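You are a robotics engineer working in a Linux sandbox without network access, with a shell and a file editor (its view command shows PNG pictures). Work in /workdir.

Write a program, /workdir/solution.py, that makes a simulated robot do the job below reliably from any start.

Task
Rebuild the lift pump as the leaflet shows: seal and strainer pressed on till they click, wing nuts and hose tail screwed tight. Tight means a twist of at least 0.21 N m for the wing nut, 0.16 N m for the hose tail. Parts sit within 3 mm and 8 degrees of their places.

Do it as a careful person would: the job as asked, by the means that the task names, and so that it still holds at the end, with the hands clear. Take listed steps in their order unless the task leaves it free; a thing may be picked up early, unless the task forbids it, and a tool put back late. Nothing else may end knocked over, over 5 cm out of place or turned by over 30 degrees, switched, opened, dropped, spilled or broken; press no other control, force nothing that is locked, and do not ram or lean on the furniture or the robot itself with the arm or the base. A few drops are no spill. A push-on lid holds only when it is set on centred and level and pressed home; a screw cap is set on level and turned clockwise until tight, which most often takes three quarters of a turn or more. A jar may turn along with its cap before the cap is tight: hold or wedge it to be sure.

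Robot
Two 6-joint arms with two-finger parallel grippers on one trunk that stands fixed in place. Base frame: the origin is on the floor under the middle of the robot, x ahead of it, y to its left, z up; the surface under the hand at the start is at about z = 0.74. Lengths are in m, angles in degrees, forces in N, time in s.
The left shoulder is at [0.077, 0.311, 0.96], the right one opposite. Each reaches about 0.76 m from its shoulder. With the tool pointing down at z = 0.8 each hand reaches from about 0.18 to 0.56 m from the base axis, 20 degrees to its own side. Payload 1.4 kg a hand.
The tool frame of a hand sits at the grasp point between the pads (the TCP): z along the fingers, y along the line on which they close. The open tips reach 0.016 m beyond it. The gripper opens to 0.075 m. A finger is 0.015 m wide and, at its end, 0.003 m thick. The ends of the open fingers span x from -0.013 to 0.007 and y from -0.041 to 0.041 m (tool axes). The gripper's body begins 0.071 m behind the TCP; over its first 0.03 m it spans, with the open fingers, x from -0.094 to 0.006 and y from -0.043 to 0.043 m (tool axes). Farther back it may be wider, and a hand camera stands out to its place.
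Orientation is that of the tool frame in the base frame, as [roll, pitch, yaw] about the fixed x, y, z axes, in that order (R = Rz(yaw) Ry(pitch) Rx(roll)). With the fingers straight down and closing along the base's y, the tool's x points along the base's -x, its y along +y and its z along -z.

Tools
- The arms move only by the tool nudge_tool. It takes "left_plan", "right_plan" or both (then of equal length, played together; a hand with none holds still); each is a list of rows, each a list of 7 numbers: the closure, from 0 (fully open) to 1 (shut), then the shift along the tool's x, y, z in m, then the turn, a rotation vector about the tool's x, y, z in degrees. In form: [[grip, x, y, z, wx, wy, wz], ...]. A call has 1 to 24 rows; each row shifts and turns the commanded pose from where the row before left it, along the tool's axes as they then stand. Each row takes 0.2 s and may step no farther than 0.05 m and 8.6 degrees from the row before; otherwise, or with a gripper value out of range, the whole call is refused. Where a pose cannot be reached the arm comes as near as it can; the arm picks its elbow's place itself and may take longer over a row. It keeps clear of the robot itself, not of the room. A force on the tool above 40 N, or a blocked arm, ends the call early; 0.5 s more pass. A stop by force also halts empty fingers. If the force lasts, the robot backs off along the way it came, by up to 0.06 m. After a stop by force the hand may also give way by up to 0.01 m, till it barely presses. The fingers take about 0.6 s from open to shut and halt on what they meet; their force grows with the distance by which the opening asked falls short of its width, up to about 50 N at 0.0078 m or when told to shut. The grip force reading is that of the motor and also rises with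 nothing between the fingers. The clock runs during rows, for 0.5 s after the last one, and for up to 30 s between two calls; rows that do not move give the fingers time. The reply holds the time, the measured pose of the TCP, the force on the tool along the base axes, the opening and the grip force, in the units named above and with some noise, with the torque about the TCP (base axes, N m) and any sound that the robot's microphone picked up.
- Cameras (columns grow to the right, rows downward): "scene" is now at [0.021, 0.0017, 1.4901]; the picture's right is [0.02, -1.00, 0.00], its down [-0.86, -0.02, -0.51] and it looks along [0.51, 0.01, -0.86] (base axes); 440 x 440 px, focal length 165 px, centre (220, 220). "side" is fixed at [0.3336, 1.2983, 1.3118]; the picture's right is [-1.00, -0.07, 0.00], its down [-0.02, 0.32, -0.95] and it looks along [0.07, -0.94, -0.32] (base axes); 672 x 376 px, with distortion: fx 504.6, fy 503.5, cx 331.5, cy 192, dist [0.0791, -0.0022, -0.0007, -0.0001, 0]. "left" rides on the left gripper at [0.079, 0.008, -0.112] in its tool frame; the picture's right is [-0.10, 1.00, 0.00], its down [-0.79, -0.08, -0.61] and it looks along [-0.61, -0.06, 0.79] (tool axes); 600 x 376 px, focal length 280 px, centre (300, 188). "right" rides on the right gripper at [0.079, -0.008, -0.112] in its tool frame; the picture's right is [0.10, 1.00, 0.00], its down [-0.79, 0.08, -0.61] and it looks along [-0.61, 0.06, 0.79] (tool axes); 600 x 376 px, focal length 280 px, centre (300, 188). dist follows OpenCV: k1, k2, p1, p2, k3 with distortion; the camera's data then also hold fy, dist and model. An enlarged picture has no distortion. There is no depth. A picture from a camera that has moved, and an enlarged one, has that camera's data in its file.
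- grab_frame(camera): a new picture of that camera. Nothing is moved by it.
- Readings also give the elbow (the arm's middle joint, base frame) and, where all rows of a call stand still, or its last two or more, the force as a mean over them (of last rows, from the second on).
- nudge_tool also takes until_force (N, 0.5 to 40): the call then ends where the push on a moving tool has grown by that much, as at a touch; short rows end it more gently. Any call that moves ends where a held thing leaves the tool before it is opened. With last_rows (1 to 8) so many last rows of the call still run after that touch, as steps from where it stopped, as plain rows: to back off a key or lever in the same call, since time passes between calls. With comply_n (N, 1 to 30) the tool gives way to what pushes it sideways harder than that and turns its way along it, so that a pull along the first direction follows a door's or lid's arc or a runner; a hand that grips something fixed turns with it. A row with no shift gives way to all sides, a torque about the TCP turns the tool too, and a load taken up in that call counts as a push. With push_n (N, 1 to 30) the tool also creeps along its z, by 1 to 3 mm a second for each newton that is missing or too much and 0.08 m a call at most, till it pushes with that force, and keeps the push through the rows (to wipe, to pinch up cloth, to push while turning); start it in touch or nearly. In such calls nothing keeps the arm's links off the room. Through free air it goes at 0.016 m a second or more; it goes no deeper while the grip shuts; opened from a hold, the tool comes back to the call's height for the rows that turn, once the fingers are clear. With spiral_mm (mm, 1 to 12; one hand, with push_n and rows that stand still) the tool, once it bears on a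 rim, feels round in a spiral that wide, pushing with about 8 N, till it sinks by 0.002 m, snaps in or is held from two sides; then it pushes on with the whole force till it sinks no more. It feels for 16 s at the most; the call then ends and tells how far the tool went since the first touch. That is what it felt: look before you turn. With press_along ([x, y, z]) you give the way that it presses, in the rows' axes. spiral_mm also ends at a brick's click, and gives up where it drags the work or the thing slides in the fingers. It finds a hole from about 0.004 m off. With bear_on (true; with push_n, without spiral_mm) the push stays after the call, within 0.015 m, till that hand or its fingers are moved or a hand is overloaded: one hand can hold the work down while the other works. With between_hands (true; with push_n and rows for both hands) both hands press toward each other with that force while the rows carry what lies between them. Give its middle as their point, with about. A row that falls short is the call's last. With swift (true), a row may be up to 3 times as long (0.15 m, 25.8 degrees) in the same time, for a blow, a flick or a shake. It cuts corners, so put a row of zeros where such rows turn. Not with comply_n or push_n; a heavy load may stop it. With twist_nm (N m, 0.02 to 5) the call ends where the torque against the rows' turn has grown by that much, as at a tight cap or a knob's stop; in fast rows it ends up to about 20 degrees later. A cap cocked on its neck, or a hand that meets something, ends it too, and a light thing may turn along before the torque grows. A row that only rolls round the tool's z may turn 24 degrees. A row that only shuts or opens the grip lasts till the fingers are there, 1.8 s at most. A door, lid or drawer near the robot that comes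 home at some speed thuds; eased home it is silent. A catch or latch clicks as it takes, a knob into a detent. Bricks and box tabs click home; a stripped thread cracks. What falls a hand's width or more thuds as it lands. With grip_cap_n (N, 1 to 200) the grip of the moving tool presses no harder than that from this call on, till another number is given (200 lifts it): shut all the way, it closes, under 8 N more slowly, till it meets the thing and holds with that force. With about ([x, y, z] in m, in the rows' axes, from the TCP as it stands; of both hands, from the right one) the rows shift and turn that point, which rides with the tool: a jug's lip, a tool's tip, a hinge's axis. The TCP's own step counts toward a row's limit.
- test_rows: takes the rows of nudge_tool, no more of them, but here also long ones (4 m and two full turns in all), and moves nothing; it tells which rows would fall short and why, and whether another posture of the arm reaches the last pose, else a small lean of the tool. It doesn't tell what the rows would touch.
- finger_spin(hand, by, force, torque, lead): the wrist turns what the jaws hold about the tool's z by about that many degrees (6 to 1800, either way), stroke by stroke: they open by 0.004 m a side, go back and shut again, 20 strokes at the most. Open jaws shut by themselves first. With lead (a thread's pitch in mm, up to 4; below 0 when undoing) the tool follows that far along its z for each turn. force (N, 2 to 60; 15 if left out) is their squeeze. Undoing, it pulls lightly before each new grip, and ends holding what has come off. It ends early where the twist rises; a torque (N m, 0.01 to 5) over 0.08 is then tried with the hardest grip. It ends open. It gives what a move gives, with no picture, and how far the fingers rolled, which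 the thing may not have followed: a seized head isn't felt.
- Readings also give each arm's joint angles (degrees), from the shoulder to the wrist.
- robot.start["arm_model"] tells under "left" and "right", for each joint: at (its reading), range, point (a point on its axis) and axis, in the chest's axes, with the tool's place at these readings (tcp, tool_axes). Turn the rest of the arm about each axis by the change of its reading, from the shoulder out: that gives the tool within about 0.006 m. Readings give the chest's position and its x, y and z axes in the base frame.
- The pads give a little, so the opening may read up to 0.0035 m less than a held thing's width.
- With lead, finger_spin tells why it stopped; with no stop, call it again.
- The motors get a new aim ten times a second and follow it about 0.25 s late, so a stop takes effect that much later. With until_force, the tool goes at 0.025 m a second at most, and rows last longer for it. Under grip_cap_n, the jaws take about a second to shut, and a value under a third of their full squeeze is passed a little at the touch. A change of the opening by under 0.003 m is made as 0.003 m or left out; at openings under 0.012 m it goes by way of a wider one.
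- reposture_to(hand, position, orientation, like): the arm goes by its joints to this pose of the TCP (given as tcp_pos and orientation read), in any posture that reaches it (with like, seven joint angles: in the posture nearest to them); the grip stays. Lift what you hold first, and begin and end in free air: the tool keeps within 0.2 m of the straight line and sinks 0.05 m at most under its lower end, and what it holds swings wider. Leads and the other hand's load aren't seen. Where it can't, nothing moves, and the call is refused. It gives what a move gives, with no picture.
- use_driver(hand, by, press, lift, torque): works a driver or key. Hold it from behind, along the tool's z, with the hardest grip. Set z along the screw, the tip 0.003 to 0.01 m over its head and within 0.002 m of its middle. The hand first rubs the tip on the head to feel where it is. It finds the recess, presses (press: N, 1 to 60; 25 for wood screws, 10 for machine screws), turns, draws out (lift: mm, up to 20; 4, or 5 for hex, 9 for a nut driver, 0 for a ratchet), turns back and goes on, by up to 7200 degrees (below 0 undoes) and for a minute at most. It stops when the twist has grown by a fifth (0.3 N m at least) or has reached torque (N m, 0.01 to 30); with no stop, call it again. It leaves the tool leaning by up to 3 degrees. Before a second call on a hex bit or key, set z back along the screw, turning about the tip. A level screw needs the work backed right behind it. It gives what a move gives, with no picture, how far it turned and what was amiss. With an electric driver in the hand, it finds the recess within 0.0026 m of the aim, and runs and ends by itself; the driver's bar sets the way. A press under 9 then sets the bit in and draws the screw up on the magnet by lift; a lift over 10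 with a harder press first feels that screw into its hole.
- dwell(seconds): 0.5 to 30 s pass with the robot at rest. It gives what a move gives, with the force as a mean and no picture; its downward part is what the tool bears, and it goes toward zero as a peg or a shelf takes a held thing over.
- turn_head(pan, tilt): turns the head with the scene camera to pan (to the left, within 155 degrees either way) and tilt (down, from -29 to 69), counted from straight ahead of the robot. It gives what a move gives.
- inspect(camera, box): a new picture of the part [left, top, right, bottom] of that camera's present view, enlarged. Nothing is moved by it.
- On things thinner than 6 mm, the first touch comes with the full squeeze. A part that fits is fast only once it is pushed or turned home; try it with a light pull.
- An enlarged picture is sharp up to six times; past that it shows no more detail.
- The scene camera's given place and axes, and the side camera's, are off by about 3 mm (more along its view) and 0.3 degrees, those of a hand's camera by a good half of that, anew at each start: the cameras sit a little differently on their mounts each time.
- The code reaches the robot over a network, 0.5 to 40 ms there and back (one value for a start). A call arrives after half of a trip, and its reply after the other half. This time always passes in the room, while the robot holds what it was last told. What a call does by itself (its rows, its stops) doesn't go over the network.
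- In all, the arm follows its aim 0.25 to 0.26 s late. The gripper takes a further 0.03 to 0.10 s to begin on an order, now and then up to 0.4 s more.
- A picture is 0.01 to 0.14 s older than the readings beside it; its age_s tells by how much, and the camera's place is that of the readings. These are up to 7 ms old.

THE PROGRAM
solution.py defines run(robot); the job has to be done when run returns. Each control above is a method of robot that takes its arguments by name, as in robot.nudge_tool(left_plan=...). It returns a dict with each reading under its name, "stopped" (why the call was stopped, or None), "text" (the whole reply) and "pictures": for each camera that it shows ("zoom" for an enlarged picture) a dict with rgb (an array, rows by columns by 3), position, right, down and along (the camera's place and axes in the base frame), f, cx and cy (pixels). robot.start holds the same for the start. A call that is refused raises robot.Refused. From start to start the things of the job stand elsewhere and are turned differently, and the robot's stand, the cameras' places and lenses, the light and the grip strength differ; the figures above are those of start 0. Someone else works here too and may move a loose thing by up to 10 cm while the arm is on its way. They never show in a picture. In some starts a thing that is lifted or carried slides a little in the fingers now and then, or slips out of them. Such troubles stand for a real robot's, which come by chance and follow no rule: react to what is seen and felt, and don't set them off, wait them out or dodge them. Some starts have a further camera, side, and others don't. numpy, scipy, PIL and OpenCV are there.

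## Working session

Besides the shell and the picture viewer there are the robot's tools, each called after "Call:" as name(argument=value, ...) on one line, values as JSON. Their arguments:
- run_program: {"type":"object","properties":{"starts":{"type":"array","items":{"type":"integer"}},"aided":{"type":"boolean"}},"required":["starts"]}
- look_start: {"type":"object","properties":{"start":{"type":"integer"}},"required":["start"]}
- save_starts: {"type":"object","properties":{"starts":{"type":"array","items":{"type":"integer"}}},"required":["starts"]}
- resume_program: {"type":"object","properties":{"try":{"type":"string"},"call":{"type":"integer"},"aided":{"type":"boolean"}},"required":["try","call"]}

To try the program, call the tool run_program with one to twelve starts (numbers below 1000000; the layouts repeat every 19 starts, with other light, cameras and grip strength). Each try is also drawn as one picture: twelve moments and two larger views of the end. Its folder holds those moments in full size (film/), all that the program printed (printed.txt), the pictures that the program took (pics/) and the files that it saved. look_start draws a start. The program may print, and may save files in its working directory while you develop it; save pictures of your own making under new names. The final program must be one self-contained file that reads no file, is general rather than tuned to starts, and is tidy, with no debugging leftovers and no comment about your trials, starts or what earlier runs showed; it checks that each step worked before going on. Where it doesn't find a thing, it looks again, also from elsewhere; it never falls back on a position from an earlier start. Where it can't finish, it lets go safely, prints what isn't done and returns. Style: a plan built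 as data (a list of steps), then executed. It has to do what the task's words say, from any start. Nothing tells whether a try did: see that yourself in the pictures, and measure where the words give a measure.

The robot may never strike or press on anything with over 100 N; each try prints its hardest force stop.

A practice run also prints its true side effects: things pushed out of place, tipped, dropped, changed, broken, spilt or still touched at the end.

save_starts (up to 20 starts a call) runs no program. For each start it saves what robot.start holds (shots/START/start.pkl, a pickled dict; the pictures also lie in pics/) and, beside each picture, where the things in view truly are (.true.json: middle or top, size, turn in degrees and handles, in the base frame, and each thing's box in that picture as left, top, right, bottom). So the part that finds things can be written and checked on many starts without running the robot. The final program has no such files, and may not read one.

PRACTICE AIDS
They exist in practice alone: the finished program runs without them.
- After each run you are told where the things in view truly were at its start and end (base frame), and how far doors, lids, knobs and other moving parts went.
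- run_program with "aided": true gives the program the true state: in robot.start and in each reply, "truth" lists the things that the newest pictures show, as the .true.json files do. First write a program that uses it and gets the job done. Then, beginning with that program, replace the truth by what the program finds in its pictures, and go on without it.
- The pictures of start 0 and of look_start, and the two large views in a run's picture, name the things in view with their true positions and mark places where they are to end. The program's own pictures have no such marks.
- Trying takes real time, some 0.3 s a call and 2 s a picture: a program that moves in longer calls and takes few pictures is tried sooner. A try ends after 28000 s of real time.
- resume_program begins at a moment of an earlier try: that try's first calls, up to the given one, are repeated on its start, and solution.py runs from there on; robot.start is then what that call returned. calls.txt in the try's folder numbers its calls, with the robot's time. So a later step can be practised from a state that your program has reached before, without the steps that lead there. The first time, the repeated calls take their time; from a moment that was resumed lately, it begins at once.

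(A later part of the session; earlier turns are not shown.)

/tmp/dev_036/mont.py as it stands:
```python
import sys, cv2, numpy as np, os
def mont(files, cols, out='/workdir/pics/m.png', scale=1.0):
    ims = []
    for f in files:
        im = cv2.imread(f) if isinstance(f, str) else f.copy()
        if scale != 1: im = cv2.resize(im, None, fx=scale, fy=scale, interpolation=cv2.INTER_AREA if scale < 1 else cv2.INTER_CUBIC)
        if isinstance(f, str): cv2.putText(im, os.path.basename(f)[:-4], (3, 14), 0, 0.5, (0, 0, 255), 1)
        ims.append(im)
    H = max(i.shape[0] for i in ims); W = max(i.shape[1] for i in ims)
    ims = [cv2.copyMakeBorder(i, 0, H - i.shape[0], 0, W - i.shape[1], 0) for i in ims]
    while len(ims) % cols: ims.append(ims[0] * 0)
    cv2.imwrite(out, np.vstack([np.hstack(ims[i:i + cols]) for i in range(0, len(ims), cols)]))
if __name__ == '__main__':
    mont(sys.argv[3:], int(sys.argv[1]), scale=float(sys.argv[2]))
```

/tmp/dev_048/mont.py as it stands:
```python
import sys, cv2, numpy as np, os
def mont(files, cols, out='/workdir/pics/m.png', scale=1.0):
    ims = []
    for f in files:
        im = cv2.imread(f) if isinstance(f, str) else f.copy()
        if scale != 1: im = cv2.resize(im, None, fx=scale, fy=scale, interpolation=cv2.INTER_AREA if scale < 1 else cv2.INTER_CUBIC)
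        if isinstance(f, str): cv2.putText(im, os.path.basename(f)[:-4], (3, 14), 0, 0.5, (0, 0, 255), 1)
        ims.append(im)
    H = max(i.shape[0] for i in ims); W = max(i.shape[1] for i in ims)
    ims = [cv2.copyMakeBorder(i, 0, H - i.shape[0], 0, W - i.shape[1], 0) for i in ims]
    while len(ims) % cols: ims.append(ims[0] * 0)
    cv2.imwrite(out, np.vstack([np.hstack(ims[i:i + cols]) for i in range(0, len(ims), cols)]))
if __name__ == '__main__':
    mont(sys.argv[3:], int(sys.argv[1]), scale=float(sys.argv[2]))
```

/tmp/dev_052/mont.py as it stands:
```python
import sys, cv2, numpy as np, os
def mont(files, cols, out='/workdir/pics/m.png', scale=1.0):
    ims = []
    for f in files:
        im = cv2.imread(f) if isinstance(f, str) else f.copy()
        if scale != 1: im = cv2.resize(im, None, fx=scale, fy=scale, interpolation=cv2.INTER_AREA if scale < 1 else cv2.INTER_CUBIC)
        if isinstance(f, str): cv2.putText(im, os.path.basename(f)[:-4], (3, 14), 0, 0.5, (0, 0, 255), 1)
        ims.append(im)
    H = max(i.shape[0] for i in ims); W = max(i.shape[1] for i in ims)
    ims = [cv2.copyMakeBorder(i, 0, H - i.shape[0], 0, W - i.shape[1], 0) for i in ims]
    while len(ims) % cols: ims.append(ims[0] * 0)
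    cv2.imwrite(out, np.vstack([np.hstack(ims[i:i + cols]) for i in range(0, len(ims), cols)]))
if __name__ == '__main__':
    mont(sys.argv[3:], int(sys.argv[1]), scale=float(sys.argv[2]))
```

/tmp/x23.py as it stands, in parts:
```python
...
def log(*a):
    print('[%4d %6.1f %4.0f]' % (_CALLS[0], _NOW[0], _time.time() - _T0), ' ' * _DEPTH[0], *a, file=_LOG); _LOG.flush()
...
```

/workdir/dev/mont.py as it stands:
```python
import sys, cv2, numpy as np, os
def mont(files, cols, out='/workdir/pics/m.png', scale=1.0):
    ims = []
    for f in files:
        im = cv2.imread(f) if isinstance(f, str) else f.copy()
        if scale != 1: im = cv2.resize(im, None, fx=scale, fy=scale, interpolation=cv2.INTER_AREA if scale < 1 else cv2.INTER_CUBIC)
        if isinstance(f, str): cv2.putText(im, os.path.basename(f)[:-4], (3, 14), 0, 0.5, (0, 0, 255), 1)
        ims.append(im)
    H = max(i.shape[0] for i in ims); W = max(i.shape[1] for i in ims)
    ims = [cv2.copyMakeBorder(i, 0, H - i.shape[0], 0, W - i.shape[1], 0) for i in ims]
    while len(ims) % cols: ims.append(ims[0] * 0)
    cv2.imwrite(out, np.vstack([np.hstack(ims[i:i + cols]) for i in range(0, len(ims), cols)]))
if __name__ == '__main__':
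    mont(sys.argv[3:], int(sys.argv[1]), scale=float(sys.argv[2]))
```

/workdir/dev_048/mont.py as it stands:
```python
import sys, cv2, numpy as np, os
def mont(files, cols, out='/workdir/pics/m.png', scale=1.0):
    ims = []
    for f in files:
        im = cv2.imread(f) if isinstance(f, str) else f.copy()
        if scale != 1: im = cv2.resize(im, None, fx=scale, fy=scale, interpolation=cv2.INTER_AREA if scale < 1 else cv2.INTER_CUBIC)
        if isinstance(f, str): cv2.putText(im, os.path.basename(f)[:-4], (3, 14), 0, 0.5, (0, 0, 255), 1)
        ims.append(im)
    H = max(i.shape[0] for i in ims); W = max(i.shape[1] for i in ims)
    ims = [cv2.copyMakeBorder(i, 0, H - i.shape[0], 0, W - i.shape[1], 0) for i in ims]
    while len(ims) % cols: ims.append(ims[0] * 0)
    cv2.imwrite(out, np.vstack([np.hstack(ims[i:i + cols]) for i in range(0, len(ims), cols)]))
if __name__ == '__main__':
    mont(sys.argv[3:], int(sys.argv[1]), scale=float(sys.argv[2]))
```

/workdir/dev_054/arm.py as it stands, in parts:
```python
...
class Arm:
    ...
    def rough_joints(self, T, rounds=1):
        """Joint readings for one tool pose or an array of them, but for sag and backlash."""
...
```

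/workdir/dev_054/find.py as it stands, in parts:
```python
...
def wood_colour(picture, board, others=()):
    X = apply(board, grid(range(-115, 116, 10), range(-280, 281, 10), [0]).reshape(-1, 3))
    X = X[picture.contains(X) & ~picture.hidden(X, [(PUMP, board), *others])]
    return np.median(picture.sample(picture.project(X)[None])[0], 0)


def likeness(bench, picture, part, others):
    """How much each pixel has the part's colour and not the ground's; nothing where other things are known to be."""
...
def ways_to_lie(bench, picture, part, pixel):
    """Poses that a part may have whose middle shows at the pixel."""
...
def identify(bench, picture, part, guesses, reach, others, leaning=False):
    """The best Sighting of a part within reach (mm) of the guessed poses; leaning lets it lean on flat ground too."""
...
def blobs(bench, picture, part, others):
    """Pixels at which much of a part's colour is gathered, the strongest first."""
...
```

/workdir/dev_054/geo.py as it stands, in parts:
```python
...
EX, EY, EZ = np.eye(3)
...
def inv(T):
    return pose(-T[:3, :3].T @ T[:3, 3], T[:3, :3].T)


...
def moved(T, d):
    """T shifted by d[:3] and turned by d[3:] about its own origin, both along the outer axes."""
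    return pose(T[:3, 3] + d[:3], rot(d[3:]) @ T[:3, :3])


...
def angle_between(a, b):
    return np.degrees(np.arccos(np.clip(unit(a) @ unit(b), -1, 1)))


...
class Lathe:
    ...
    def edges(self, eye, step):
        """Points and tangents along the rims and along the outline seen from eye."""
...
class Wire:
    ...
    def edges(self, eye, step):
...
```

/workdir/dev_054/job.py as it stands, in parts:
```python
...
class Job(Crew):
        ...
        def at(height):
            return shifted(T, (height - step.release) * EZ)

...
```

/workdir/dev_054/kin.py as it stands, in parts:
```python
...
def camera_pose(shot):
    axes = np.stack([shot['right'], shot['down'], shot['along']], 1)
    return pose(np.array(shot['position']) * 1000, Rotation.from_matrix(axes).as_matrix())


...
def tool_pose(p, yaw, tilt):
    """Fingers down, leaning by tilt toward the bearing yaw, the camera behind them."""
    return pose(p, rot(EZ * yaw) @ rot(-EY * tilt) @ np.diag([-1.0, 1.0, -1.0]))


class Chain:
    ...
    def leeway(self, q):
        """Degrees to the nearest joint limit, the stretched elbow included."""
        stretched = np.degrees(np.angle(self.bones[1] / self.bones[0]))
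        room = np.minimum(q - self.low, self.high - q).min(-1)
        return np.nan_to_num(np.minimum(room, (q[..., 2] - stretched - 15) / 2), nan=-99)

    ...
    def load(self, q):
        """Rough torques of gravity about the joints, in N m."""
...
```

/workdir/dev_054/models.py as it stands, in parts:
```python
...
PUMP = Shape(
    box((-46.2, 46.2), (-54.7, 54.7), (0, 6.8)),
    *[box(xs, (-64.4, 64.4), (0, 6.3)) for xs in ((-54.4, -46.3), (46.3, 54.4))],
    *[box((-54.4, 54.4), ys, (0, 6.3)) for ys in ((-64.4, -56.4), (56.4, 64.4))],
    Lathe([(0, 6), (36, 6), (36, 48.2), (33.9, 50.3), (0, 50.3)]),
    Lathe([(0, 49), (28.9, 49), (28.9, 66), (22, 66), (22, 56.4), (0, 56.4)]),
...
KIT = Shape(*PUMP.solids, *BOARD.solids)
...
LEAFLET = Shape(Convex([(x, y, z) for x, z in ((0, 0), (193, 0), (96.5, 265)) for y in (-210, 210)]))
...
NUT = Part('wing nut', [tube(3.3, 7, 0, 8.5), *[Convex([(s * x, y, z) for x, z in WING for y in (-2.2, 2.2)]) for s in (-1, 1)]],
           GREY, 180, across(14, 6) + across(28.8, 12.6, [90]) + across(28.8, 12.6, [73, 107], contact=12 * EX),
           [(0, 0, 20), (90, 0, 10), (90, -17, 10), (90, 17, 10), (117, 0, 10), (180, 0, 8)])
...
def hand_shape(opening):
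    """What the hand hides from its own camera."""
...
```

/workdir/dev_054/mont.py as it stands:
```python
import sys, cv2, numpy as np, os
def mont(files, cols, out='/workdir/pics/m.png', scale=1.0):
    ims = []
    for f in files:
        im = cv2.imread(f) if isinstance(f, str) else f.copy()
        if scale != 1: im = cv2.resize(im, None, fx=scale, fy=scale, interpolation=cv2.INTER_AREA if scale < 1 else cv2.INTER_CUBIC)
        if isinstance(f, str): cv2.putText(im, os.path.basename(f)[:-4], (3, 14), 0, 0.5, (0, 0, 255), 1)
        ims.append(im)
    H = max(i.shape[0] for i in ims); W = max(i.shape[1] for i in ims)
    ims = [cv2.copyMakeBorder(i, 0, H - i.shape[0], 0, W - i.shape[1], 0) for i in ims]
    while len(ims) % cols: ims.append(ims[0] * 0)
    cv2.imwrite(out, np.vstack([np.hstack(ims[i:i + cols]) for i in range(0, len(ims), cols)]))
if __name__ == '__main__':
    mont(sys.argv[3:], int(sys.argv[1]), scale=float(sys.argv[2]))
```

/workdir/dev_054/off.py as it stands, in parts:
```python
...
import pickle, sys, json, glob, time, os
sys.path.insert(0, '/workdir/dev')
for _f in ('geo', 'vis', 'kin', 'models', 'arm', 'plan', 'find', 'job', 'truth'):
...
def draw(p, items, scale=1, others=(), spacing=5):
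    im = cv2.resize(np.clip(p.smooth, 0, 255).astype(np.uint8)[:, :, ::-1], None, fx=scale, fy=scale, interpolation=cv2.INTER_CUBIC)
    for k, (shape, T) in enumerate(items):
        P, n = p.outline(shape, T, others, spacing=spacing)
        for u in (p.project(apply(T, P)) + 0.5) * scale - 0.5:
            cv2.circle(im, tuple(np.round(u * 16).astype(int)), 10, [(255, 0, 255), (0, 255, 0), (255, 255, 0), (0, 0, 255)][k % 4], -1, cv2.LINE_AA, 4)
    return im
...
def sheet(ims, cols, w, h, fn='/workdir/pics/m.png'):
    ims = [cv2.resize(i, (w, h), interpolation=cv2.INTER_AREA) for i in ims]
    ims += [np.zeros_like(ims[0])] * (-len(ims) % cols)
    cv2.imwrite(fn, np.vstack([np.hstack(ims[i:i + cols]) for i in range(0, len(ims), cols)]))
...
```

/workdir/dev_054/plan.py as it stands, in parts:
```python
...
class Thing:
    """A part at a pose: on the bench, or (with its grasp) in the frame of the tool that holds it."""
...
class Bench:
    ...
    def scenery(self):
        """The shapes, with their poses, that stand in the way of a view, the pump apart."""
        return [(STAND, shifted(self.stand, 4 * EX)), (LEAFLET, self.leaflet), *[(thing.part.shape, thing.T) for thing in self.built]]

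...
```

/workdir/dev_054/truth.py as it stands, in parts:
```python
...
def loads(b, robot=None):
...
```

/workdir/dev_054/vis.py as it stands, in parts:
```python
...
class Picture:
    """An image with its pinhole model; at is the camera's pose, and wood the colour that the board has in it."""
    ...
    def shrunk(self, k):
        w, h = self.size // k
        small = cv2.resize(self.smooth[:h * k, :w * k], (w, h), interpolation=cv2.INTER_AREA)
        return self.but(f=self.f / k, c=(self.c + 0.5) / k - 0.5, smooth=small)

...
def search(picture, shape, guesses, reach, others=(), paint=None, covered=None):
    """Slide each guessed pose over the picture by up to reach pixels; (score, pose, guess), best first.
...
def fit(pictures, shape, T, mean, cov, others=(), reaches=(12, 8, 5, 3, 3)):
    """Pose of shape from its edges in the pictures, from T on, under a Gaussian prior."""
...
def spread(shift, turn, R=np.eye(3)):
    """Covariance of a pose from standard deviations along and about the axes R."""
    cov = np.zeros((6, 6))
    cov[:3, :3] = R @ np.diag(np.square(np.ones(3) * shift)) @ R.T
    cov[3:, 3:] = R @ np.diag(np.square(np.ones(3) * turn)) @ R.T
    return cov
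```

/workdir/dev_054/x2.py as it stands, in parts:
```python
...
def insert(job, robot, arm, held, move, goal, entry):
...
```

View /workdir/pics/m.png

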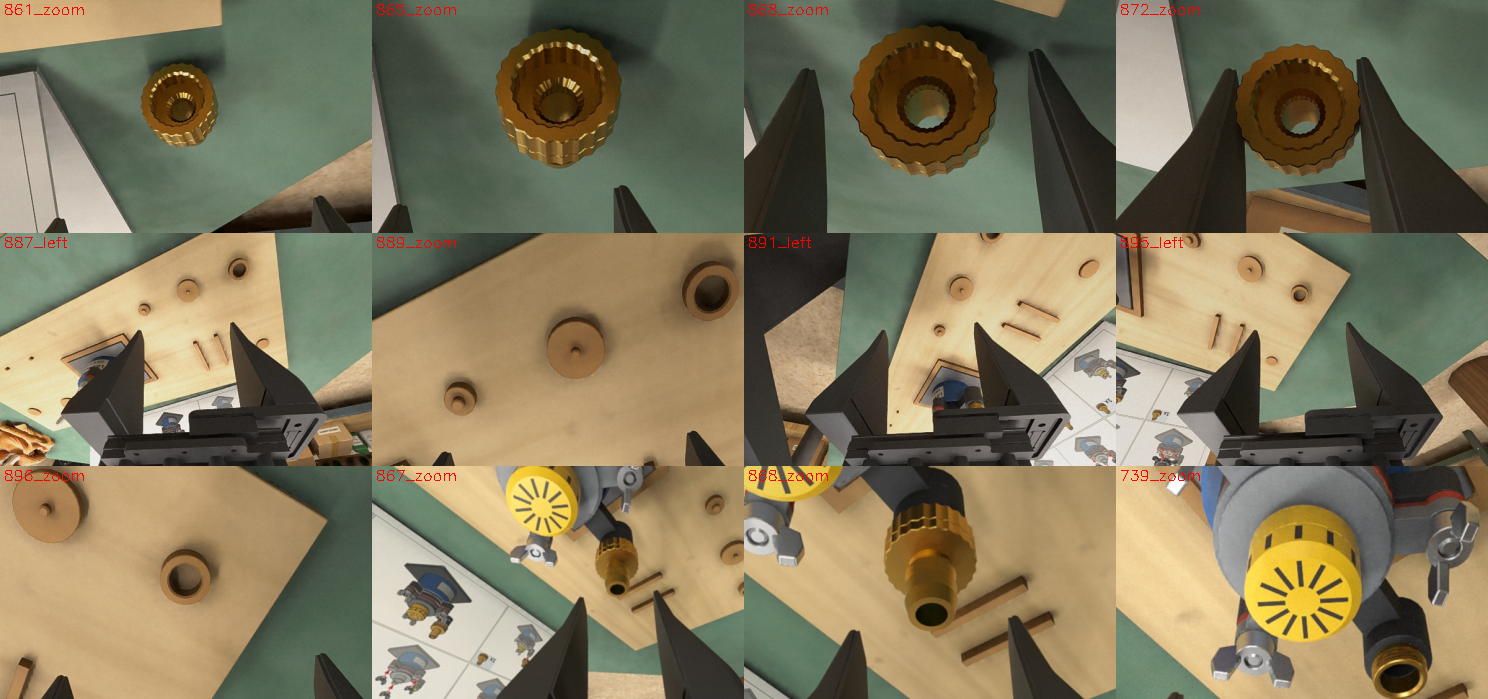

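```bash
cd /workdir; grep -n "class Part" -A48 dev/models.py | cut -c1-175 | head -62; grep -n "^TAIL" -A4 dev/models.py | cut -c1-200; cat > t75.py <<'E'
import sys; sys.path.insert(0,'/workdir/dev')
from off import *
job=loads(open('runs/052_start144/ck_9_0.pkl','rb').read())['job']; b=job.bench; b.loose=[]
print(b.leaflet[:3,3], b.board[:3,3], [s.edges(1e4*EX,2.0)[0].max(0) for s in LEAFLET.solids][:3])
arm=job.arms[0]
for x in (650,680,710,745,780):
    print(x,[(t,round(float(arm.chain.leeway(arm.rough_joints(tool_pose((x,275,755),-3,t)))),0), round(float(arm.rough_joints(tool_pose((x,275,755),-3,t))[2]),0)) for t in (30,40,50,60,70,78)])
E
OMP_NUM_THREADS=1 python3 t75.py
```

```text
52:class Part:
53-    """A kind of loose part, upright on its origin.
54-
55-    colour: its tint, how far that varies, and the range of its lightness.
56-    period: the turn about z after which it is the same (15 stands for round).
57-    pinches: the ways to hold it, as (a frame between the pads with y across them, width, the way from there to a contact).
58-    rests: the ways in which it can lie, as (tilt about x, roll about z, the lean from which it falls back).
59-    """
60-
61-    def __init__(self, name, solids, colour, period, pinches, rests):
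62-        self.name, self.shape, self.period, self.pinches, self.rests = name, Shape(*solids), period, pinches, rests
63-        self.tint, self.tint_spread, self.shades = np.array(colour)
64-        self.points = np.vstack([solid.edges(1e4 * EX, 2.0)[0] for solid in solids])
65-        self.middle = np.array([0, 0, self.points[:, 2].max() / 2])
66-        self.radius = norm(self.points - self.middle).max()
67-        self.spins = np.array([spin(a) for a in range(0, 360, period)])
68-        self.ups = np.array([self.spins[:, :3, :3] @ (rot(EX * tilt) @ rot(EZ * roll))[2] for tilt, roll, _ in rests])
69-        tilts = range(-30, 61, 10) if len(rests) == 1 else range(-170, 181, 10)
70-        self.grasps = [Grasp(self, at @ tool_pose((0, 0, 0), 0, tilt), width, contact, *spot)
71-                       for at, width, contact in pinches for tilt in tilts for spot in PAD_SPOTS]
72-
73-    def standing(self, R):
74-        """Its pose when turned by R, with its lowest point at z = 0 and its middle over the origin."""
75-        x, y, _ = R @ self.middle
76-        return pose((-x, -y, -(self.points @ R[2]).min()), R)
77-
78-    def leans(self, up):
79-        """The angles between these directions of its own and the upward one of each of its rests."""
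80-        return np.degrees(np.arccos(np.clip(np.einsum('...i,rsi->...rs', up, self.ups).max(-1), -1, 1)))
81-
82-    def settled(self, T):
83-        """Where it ends when let go at T, in touch with level ground."""
84-        ups = self.ups.reshape(-1, 3) @ T[:3, :3].T
85-        R = rot_onto(ups[ups[:, 2].argmax()], EZ) @ T[:3, :3]
86-        return shifted(self.standing(R), [*apply(T, self.middle)[:2], apply(T, self.points)[:, 2].min()])
87-
88-    def upset(self, up):
89-        """What it costs to let it go with these directions of its own upward: least if it ends safely upright."""
90-        tilts, _, safe = np.array(self.rests).T
91-        risks = self.leans(up) / safe
92-        return (tilts / 5 + 4 * risks ** 2 + np.minimum(risks / 1.65, 1.5) ** 10).min(-1)
93-
94-    def pinched(self, T, opening):
95-        """The pose nearest to T, in the tool's frame, in which one of its pinches fills the opening; or None."""
96-        frames = [T @ turn @ at for at, width, _ in self.pinches if -4 < opening - width < 1 for turn in self.spins]
97-        if frames:
98-            frame = max(frames, key=lambda frame: abs(frame[1, 1]))
99-            turn = rotvec(rot_onto(frame[:3, 1] * np.sign(frame[1, 1]), EY))
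100-            return shifted(turned(T, frame[:3, 3], turn), -frame[1, 3] * EY)
146:TAIL = Part('hose tail', [Lathe([(4.7, 10), (10.5, 10), (10.5, 0), (14.7, 0), (14.7, 8), (14.7, 13), *BARBS, (4.7, 35.5)],
147-                                rings=(0, 2, 3, 4, 5, 13, 14))],
148-            BRASS, 15, across(29.4, 8) + across(16, 27), [(0, 0, 25), (107, 0, 20), (180, 0, 10)])
149-PARTS = (COVER, GASKET, IMPELLER, STRAINER, TAIL, POPPET, SEAL, NUT)
150-LOOKALIKES = {STRAINER: TAIL, TAIL: STRAINER}
[621.    -8.45 739.99] [445.11  18.92 754.  ] [array([193., 210., 265.])]
650 [(30, 9.0, 47.0), (40, 21.0, 70.0), (50, 28.0, 85.0), (60, 33.0, 95.0), (70, 36.0, 101.0), (78, 24.0, 103.0)]
680 [(30, -99.0, nan), (40, 12.0, 53.0), (50, 22.0, 72.0), (60, 28.0, 84.0), (70, 31.0, 91.0), (78, 30.0, 94.0)]
710 [(30, -99.0, nan), (40, -99.0, nan), (50, 14.0, 57.0), (60, 21.0, 72.0), (70, 26.0, 80.0), (78, 27.0, 83.0)]
745 [(30, -99.0, nan), (40, -99.0, nan), (50, -99.0, nan), (60, 12.0, 52.0), (70, 18.0, 64.0), (78, 20.0, 69.0)]
780 [(30, -99.0, nan), (40, -99.0, nan), (50, -99.0, nan), (60, -99.0, nan), (70, 6.0, 41.0), (78, 10.0, 48.0)]
```

```bash
cd /workdir; grep -n "repost" runs/054_start160/calls.txt | awk '{printf "%s@%s ", $1,$2}'; echo; cat > t76.py <<'E'
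import sys,glob,json,os,numpy as np
R=sys.argv[1]; a,b=int(sys.argv[2]),int(sys.argv[3])
calls=[l.split() for l in open(R+'/calls.txt')]
pics=sorted([f for f in glob.glob(R+'/pics/*.png') if not os.path.basename(f).startswith('000')],key=lambda f:int(os.path.basename(f).split('_')[0]))
k=0
for c in calls:
    n=int(c[0]); s=''
    if c[3] in('inspect','grab_frame'):
        f=pics[k]; k+=1
        if a<=n<=b:
            j=json.load(open(f[:-3]+'json')); s=os.path.basename(f)+' '+str((np.array(j['position'])*1000).round())+str(np.round(j['along'],2))
    if a<=n<=b: print(n,c[1],c[3][:5],s,end='\n' if s else ' | ')
E
python3 t76.py runs/054_start160 1 3
```

```text
334:334@482.8 463:463@685.0 486:486@714.1 552:552@833.3 562:562@851.4 572:572@867.7 589:589@898.8 705:705@1115.6 723:723@1132.4 870:870@1320.7 
1 1.1 turn_  | 2 3.6 nudge  | 3 5.8 nudge  | 
```

```bash
cd /workdir; python3 t76.py runs/054_start160 538 625 | cut -c1-190
```

```text
538 803.8 grab_ 586_right.png [328. -96. 968.][ 0.6  -0.1  -0.79]
539 803.9 inspe 587_zoom.png [328. -96. 968.][ 0.6  -0.1  -0.79]
540 804.1 inspe 588_zoom.png [328. -97. 968.][ 0.6  -0.1  -0.79]
541 808.4 nudge  | 542 811.1 nudge  | 543 815.9 nudge  | 544 815.9 inspe 592_zoom.png [260. 128. 992.][-0.5  -0.55 -0.67]
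545 825.2 nudge  | 546 825.3 grab_ 595_left.png [189.  40. 974.][ 0.26  0.07 -0.96]
547 825.5 inspe 596_zoom.png [189.  40. 974.][ 0.26  0.07 -0.96]
548 830.2 nudge  | 549 831.2 nudge  | 550 831.9 nudge  | 551 832.6 nudge  | 552 833.3 repos  | 553 834.7 nudge  | 554 837.4 nudge  | 555 841.9 nudge  | 556 841.9 grab_ 605_left.png [182.  63
557 842.1 inspe 606_zoom.png [182.  63. 970.][ 0.26 -0.03 -0.96]
558 848.1 nudge  | 559 849.1 nudge  | 560 849.8 nudge  | 561 850.7 nudge  | 562 851.4 repos  | 563 852.8 nudge  | 564 855.5 nudge  | 565 859.7 nudge  | 566 859.7 grab_ 615_left.png [180.  78
567 860.0 inspe 616_zoom.png [180.  78. 968.][ 0.25  0.09 -0.96]
568 864.1 nudge  | 569 865.3 nudge  | 570 866.0 nudge  | 571 867.0 nudge  | 572 867.7 repos  | 573 869.0 nudge  | 574 871.8 nudge  | 575 877.4 nudge  | 576 877.4 grab_ 626_left.png [ 199.  1
577 877.5 inspe 627_zoom.png [ 199.  186. 1020.][-0.17 -0.58 -0.8 ]
578 882.2 nudge  | 579 886.8 nudge  | 580 886.8 grab_ 630_left.png [132.  90. 939.][ 0.37 -0.02 -0.93]
581 890.1 nudge  | 582 891.4 nudge  | 583 891.4 inspe 633_zoom.png [129.  92. 893.][ 0.37 -0.01 -0.93]
584 892.2 nudge  | 585 893.3 nudge  | 586 896.5 nudge  | 587 897.2 nudge  | 588 898.1 nudge  | 589 898.8 repos  | 590 900.1 nudge  | 591 902.9 nudge  | 592 905.5 nudge  | 593 908.2 nudge  | 
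595 908.5 inspe 645_zoom.png [182.  89. 972.][ 0.24 -0.11 -0.96]
596 912.6 nudge  | 597 912.6 grab_ 647_scene.png [  21.    0. 1490.][ 0.5   0.   -0.87]
598 912.7 inspe 648_zoom.png [  21.    0. 1490.][ 0.5   0.   -0.87]
599 912.7 inspe 649_zoom.png [  21.    0. 1490.][ 0.5   0.   -0.87]
600 912.7 inspe 650_zoom.png [  21.    0. 1490.][ 0.5   0.   -0.87]
601 912.7 inspe 651_zoom.png [  21.    0. 1490.][ 0.5   0.   -0.87]
602 912.8 inspe 652_zoom.png [  21.    0. 1490.][ 0.5   0.   -0.87]
603 912.8 inspe 653_zoom.png [  21.    0. 1490.][ 0.5   0.   -0.87]
604 940.1 nudge  | 605 940.1 grab_ 655_right.png [ 397. -184.  969.][-0.01  0.61 -0.79]
606 940.1 inspe 656_zoom.png [ 397. -184.  969.][-0.01  0.61 -0.79]
607 940.4 inspe 657_zoom.png [ 397. -184.  969.][-0.01  0.61 -0.79]
608 943.0 nudge  | 609 944.8 nudge  | 610 944.8 inspe 660_zoom.png [ 380. -227.  892.][ 0.1   0.84 -0.53]
611 944.9 inspe 661_zoom.png [ 380. -227.  892.][ 0.1   0.84 -0.53]
612 945.7 nudge  | 613 946.6 nudge  | 614 950.2 nudge  | 615 955.1 nudge  | 616 955.1 grab_ 666_right.png [ 421. -179.  968.][-0.22  0.57 -0.79]
617 955.1 inspe 667_zoom.png [ 421. -179.  968.][-0.22  0.57 -0.79]
618 955.4 inspe 668_zoom.png [ 421. -179.  968.][-0.22  0.57 -0.79]
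619 958.7 nudge  | 620 963.4 nudge  | 621 963.4 inspe 672_zoom.png [323. -51. 890.][ 0.83 -0.18 -0.54]
622 963.5 inspe 673_zoom.png [323. -51. 890.][ 0.83 -0.18 -0.54]
623 965.2 nudge  | 624 966.5 nudge  | 625 966.5 inspe 676_zoom.png [326. -54. 850.][ 0.83 -0.17 -0.53]
```

```bash
cd /workdir; P=runs/054_start160/pics; python3 dev/mont.py 4 0.62 $P/586_right.png $P/588_zoom.png $P/592_zoom.png $P/595_left.png $P/605_left.png $P/615_left.png $P/626_left.png $P/627_zoom.png $P/630_left.png $P/633_zoom.png $P/645_zoom.png $P/657_zoom.png; python3 t76.py runs/054_start160 486 538 | cut -c1-150 | tail -22
```

```text
486 714.1 repos  | 487 717.0 nudge  | 488 717.0 inspe 535_zoom.png [391. -51. 945.][ 0.33  0.72 -0.61]
489 717.2 inspe 536_zoom.png [391. -51. 945.][ 0.33  0.72 -0.61]
490 719.2 nudge  | 491 720.0 nudge  | 492 720.7 nudge  | 493 721.4 nudge  | 494 722.1 nudge  | 495 723.0 nudge  | 496 723.8 nudge  | 497 724.7 nudge  
500 726.1 inspe 547_zoom.png [340.  -1. 981.][ 0.7   0.34 -0.63]
501 730.3 nudge  | 502 732.2 nudge  | 503 732.2 grab_ 550_right.png [ 270. -280.  964.][ 0.6   0.07 -0.8 ]
504 732.4 inspe 551_zoom.png [ 270. -280.  964.][ 0.6   0.07 -0.8 ]
505 739.7 nudge  | 506 743.7 nudge  | 507 743.7 inspe 554_zoom.png [ 350. -289.  950.][-0.13  0.19 -0.97]
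508 745.8 nudge  | 509 747.3 nudge  | 510 747.3 inspe 557_zoom.png [ 339. -312.  904.][-0.08  0.36 -0.93]
511 748.4 nudge  | 512 749.5 nudge  | 513 751.8 nudge  | 514 753.2 nudge  | 515 753.2 inspe 562_zoom.png [ 342. -310.  944.][-0.05  0.36 -0.93]
516 760.4 nudge  | 517 760.4 grab_ 565_right.png [ 252. -150.  794.][0.97 0.25 0.04]
518 760.4 inspe 566_zoom.png [ 252. -150.  794.][0.97 0.25 0.04]
519 762.5 nudge  | 520 763.4 nudge  | 521 764.1 nudge  | 522 765.0 nudge  | 523 766.3 nudge  | 524 768.0 nudge  | 525 772.5 nudge  | 526 772.5 grab_ 5
527 772.5 inspe 575_zoom.png [ 352. -167.  970.][ 0.38  0.47 -0.8 ]
528 772.8 inspe 576_zoom.png [ 352. -167.  970.][ 0.38  0.47 -0.8 ]
529 776.9 nudge  | 530 776.9 grab_ 578_scene.png [  21.    0. 1490.][ 0.5   0.   -0.87]
531 776.9 inspe 579_zoom.png [  21.    0. 1490.][ 0.5   0.   -0.87]
532 777.0 inspe 580_zoom.png [  21.    0. 1490.][ 0.5   0.   -0.87]
533 777.0 inspe 581_zoom.png [  21.    0. 1490.][ 0.5   0.   -0.87]
534 777.0 inspe 582_zoom.png [  21.    0. 1490.][ 0.5   0.   -0.87]
535 777.0 inspe 583_zoom.png [  21.    0. 1490.][ 0.5   0.   -0.87]
536 777.0 inspe 584_zoom.png [  21.    0. 1490.][ 0.5   0.   -0.87]
537 803.8 nudge  | 538 803.8 grab_ 586_right.png [328. -96. 968.][ 0.6  -0.1  -0.79]
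```

View /workdir/pics/m.png

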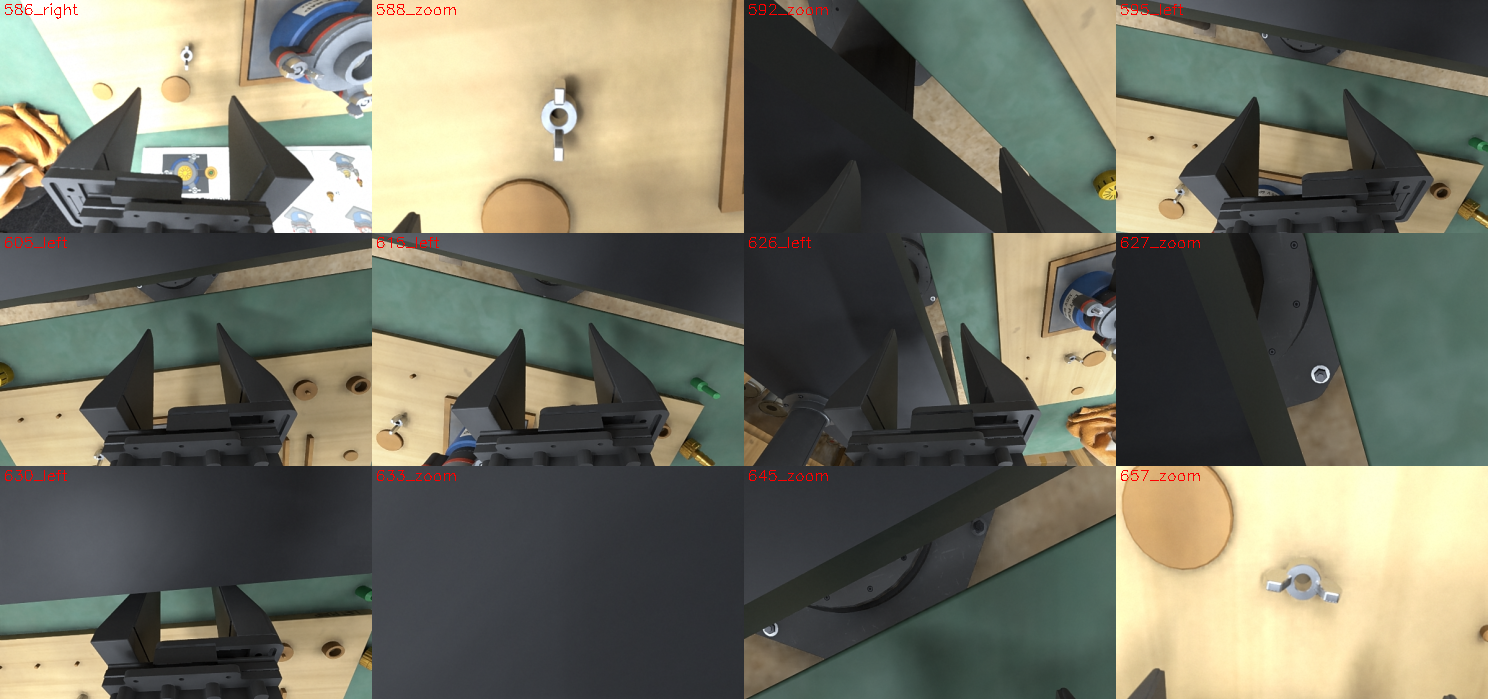

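```bash
cd /workdir; cat > t77.py <<'E'
import sys; sys.path.insert(0,'/workdir/dev')
from off import *
job=loads(open('runs/052_start150/ck_9_0.pkl','rb').read())['job']; b=job.bench; b.loose=[]; b.built=b.built[:6]
P='runs/054_start160/pics/'
def pic(n):
    j=json.load(open(P+n+'.json')); j['rgb']=cv2.imread(P+n+'.png')[:,:,::-1].copy(); return Picture(j,camera_pose(j))
def fixed(n):
    w=pic(n); T=b.board
    G=[moved(T,np.r_[0,0,0,w.at[:3,2]*a]) for a in (-6,-4,-2,0,2,4,6)]
    r=max([fit([w],KIT,x[1],T,spread(15,4),[],(12,8,5,3,3)) for x in search(w.shrunk(3),KIT,G,27,[])[:3]],key=lambda r:r.share)
    w.at=T@inv(r.T)@w.at; return w,r.share
first=sorted(glob.glob(P+'*_right.png'),key=lambda f:int(os.path.basename(f).split('_')[0]))
print([os.path.basename(f) for f in first[:8]])
w0,s=fixed(os.path.basename(first[5])[:-4]); wood=wood_colour(w0,b.board,[(hand_shape(75),w0.at@inv(job.arms[1].lens))]); print(s,wood)
ims=[]
for wide,z in (('574_right','576_zoom'),('586_right','588_zoom'),('655_right','657_zoom')):
    w,s=fixed(wide); p=pic(z); p.at=w.at; p.wood=wood
    others=[(hand_shape(75),w.at@inv(job.arms[1].lens)),*b.scenery(),(PUMP,b.board)]
    px=blobs(b,p,NUT,others); print(z,'%.2f'%s,px[:3].round(),p.size)
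    sg=identify(b,p,NUT,ways_to_lie(b,p,NUT,px[0] if len(px) else p.size/2),8,others)
    t=Thing(NUT,sg.T); print('%.2f/%.2f/%.2f'%(sg.share,sg.overlap,sg.score),t.middle,angle_between(sg.T[:3,2],EZ))
    up=identify(b,p,NUT,[T for T in ways_to_lie(b,p,NUT,px[0] if len(px) else p.size/2) if T[2,2]>.99],8,others); print('  upright %.2f/%.2f/%.2f'%(up.share,up.overlap,up.score))
    ims+=[draw(p,[(NUT.shape,sg.T)],1,others),cv2.cvtColor((likeness(b,p,NUT,others)*255).astype(np.uint8),8)]
sheet(ims[::2]+ims[1::2],3,500,313)
E
OMP_NUM_THREADS=1 python3 t77.py
```

```text
['000_right.png', '032_right.png', '036_right.png', '039_right.png', '043_right.png', '045_right.png', '047_right.png', '168_right.png']
0.5940940711930363 [254.21 253.83 219.97]
576_zoom 0.45 [[324. 194.]] [600 376]
0.26/0.31/0.26 [ 395.49 -114.97  763.47] 0.12202470588419528
  upright 0.26/0.31/0.26
588_zoom 0.48 [[304. 185.]] [600 376]
0.24/0.26/0.21 [ 395.42 -114.95  763.39] 0.08086354672642576
  upright 0.24/0.26/0.21
657_zoom 0.40 [[304. 194.]] [600 376]
0.30/0.32/0.30 [ 395.24 -114.67  763.49] 0.15252577509829138
  upright 0.30/0.32/0.30
```

View /workdir/pics/m.png

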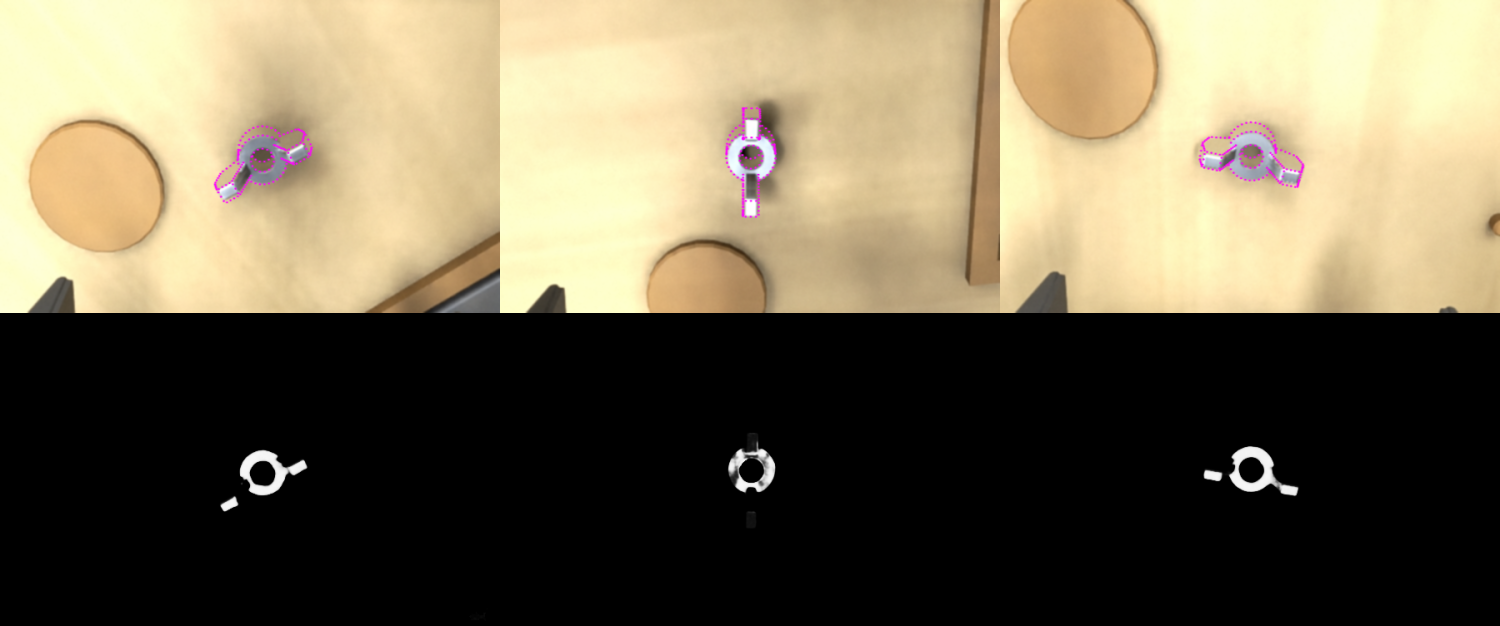

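```bash
cd /workdir; cat > t78.py <<'E'
import glob,re,sys,os
sys.path.insert(0,'dev')
import numpy as np,cv2
n=0; ims=[]; true=[]
for f in sorted(glob.glob('runs/04[2-9]_*/log.txt')+glob.glob('runs/05*_*/log.txt')):
    for l in open(f):
        if ' sight ' in l and 'wing nut' in l:
            m=[tuple(map(float,x)) for x in re.findall(r"'([-\d.]+)/([-\d.]+)/([-\d.]+)'",l)]
            if not m: continue
            b=max(m,key=lambda x:x[2])
            if 'sight True' in l: true.append(b); continue
            n+=1
            if b[0]>0.18 and b[1]>0.15:
                o=re.search(r'o\d+_\w+',l).group(0); im=cv2.imread(os.path.dirname(f)+'/'+o+'.jpg')
                if im is None: continue
                im=cv2.resize(im,(300,188),interpolation=cv2.INTER_AREA); cv2.putText(im,'%s %s %.2f/%.2f'%(f[5:17].replace('start',''),o[:4],b[0],b[1]),(3,16),0,0.5,(0,0,255),1); ims.append(im)
true=np.array(true); print(n,len(ims),len(true),np.percentile(true[:,0],[1,5,25,50]))
ims=ims[:25]; ims+=[ims[0]*0]*(-len(ims)%5); cv2.imwrite('pics/m.png',np.vstack([np.hstack(ims[i:i+5]) for i in range(0,len(ims),5)]))
E
python3 t78.py
```

```text
129 46 2444 [0.25 0.29 0.36 0.4 ]
```

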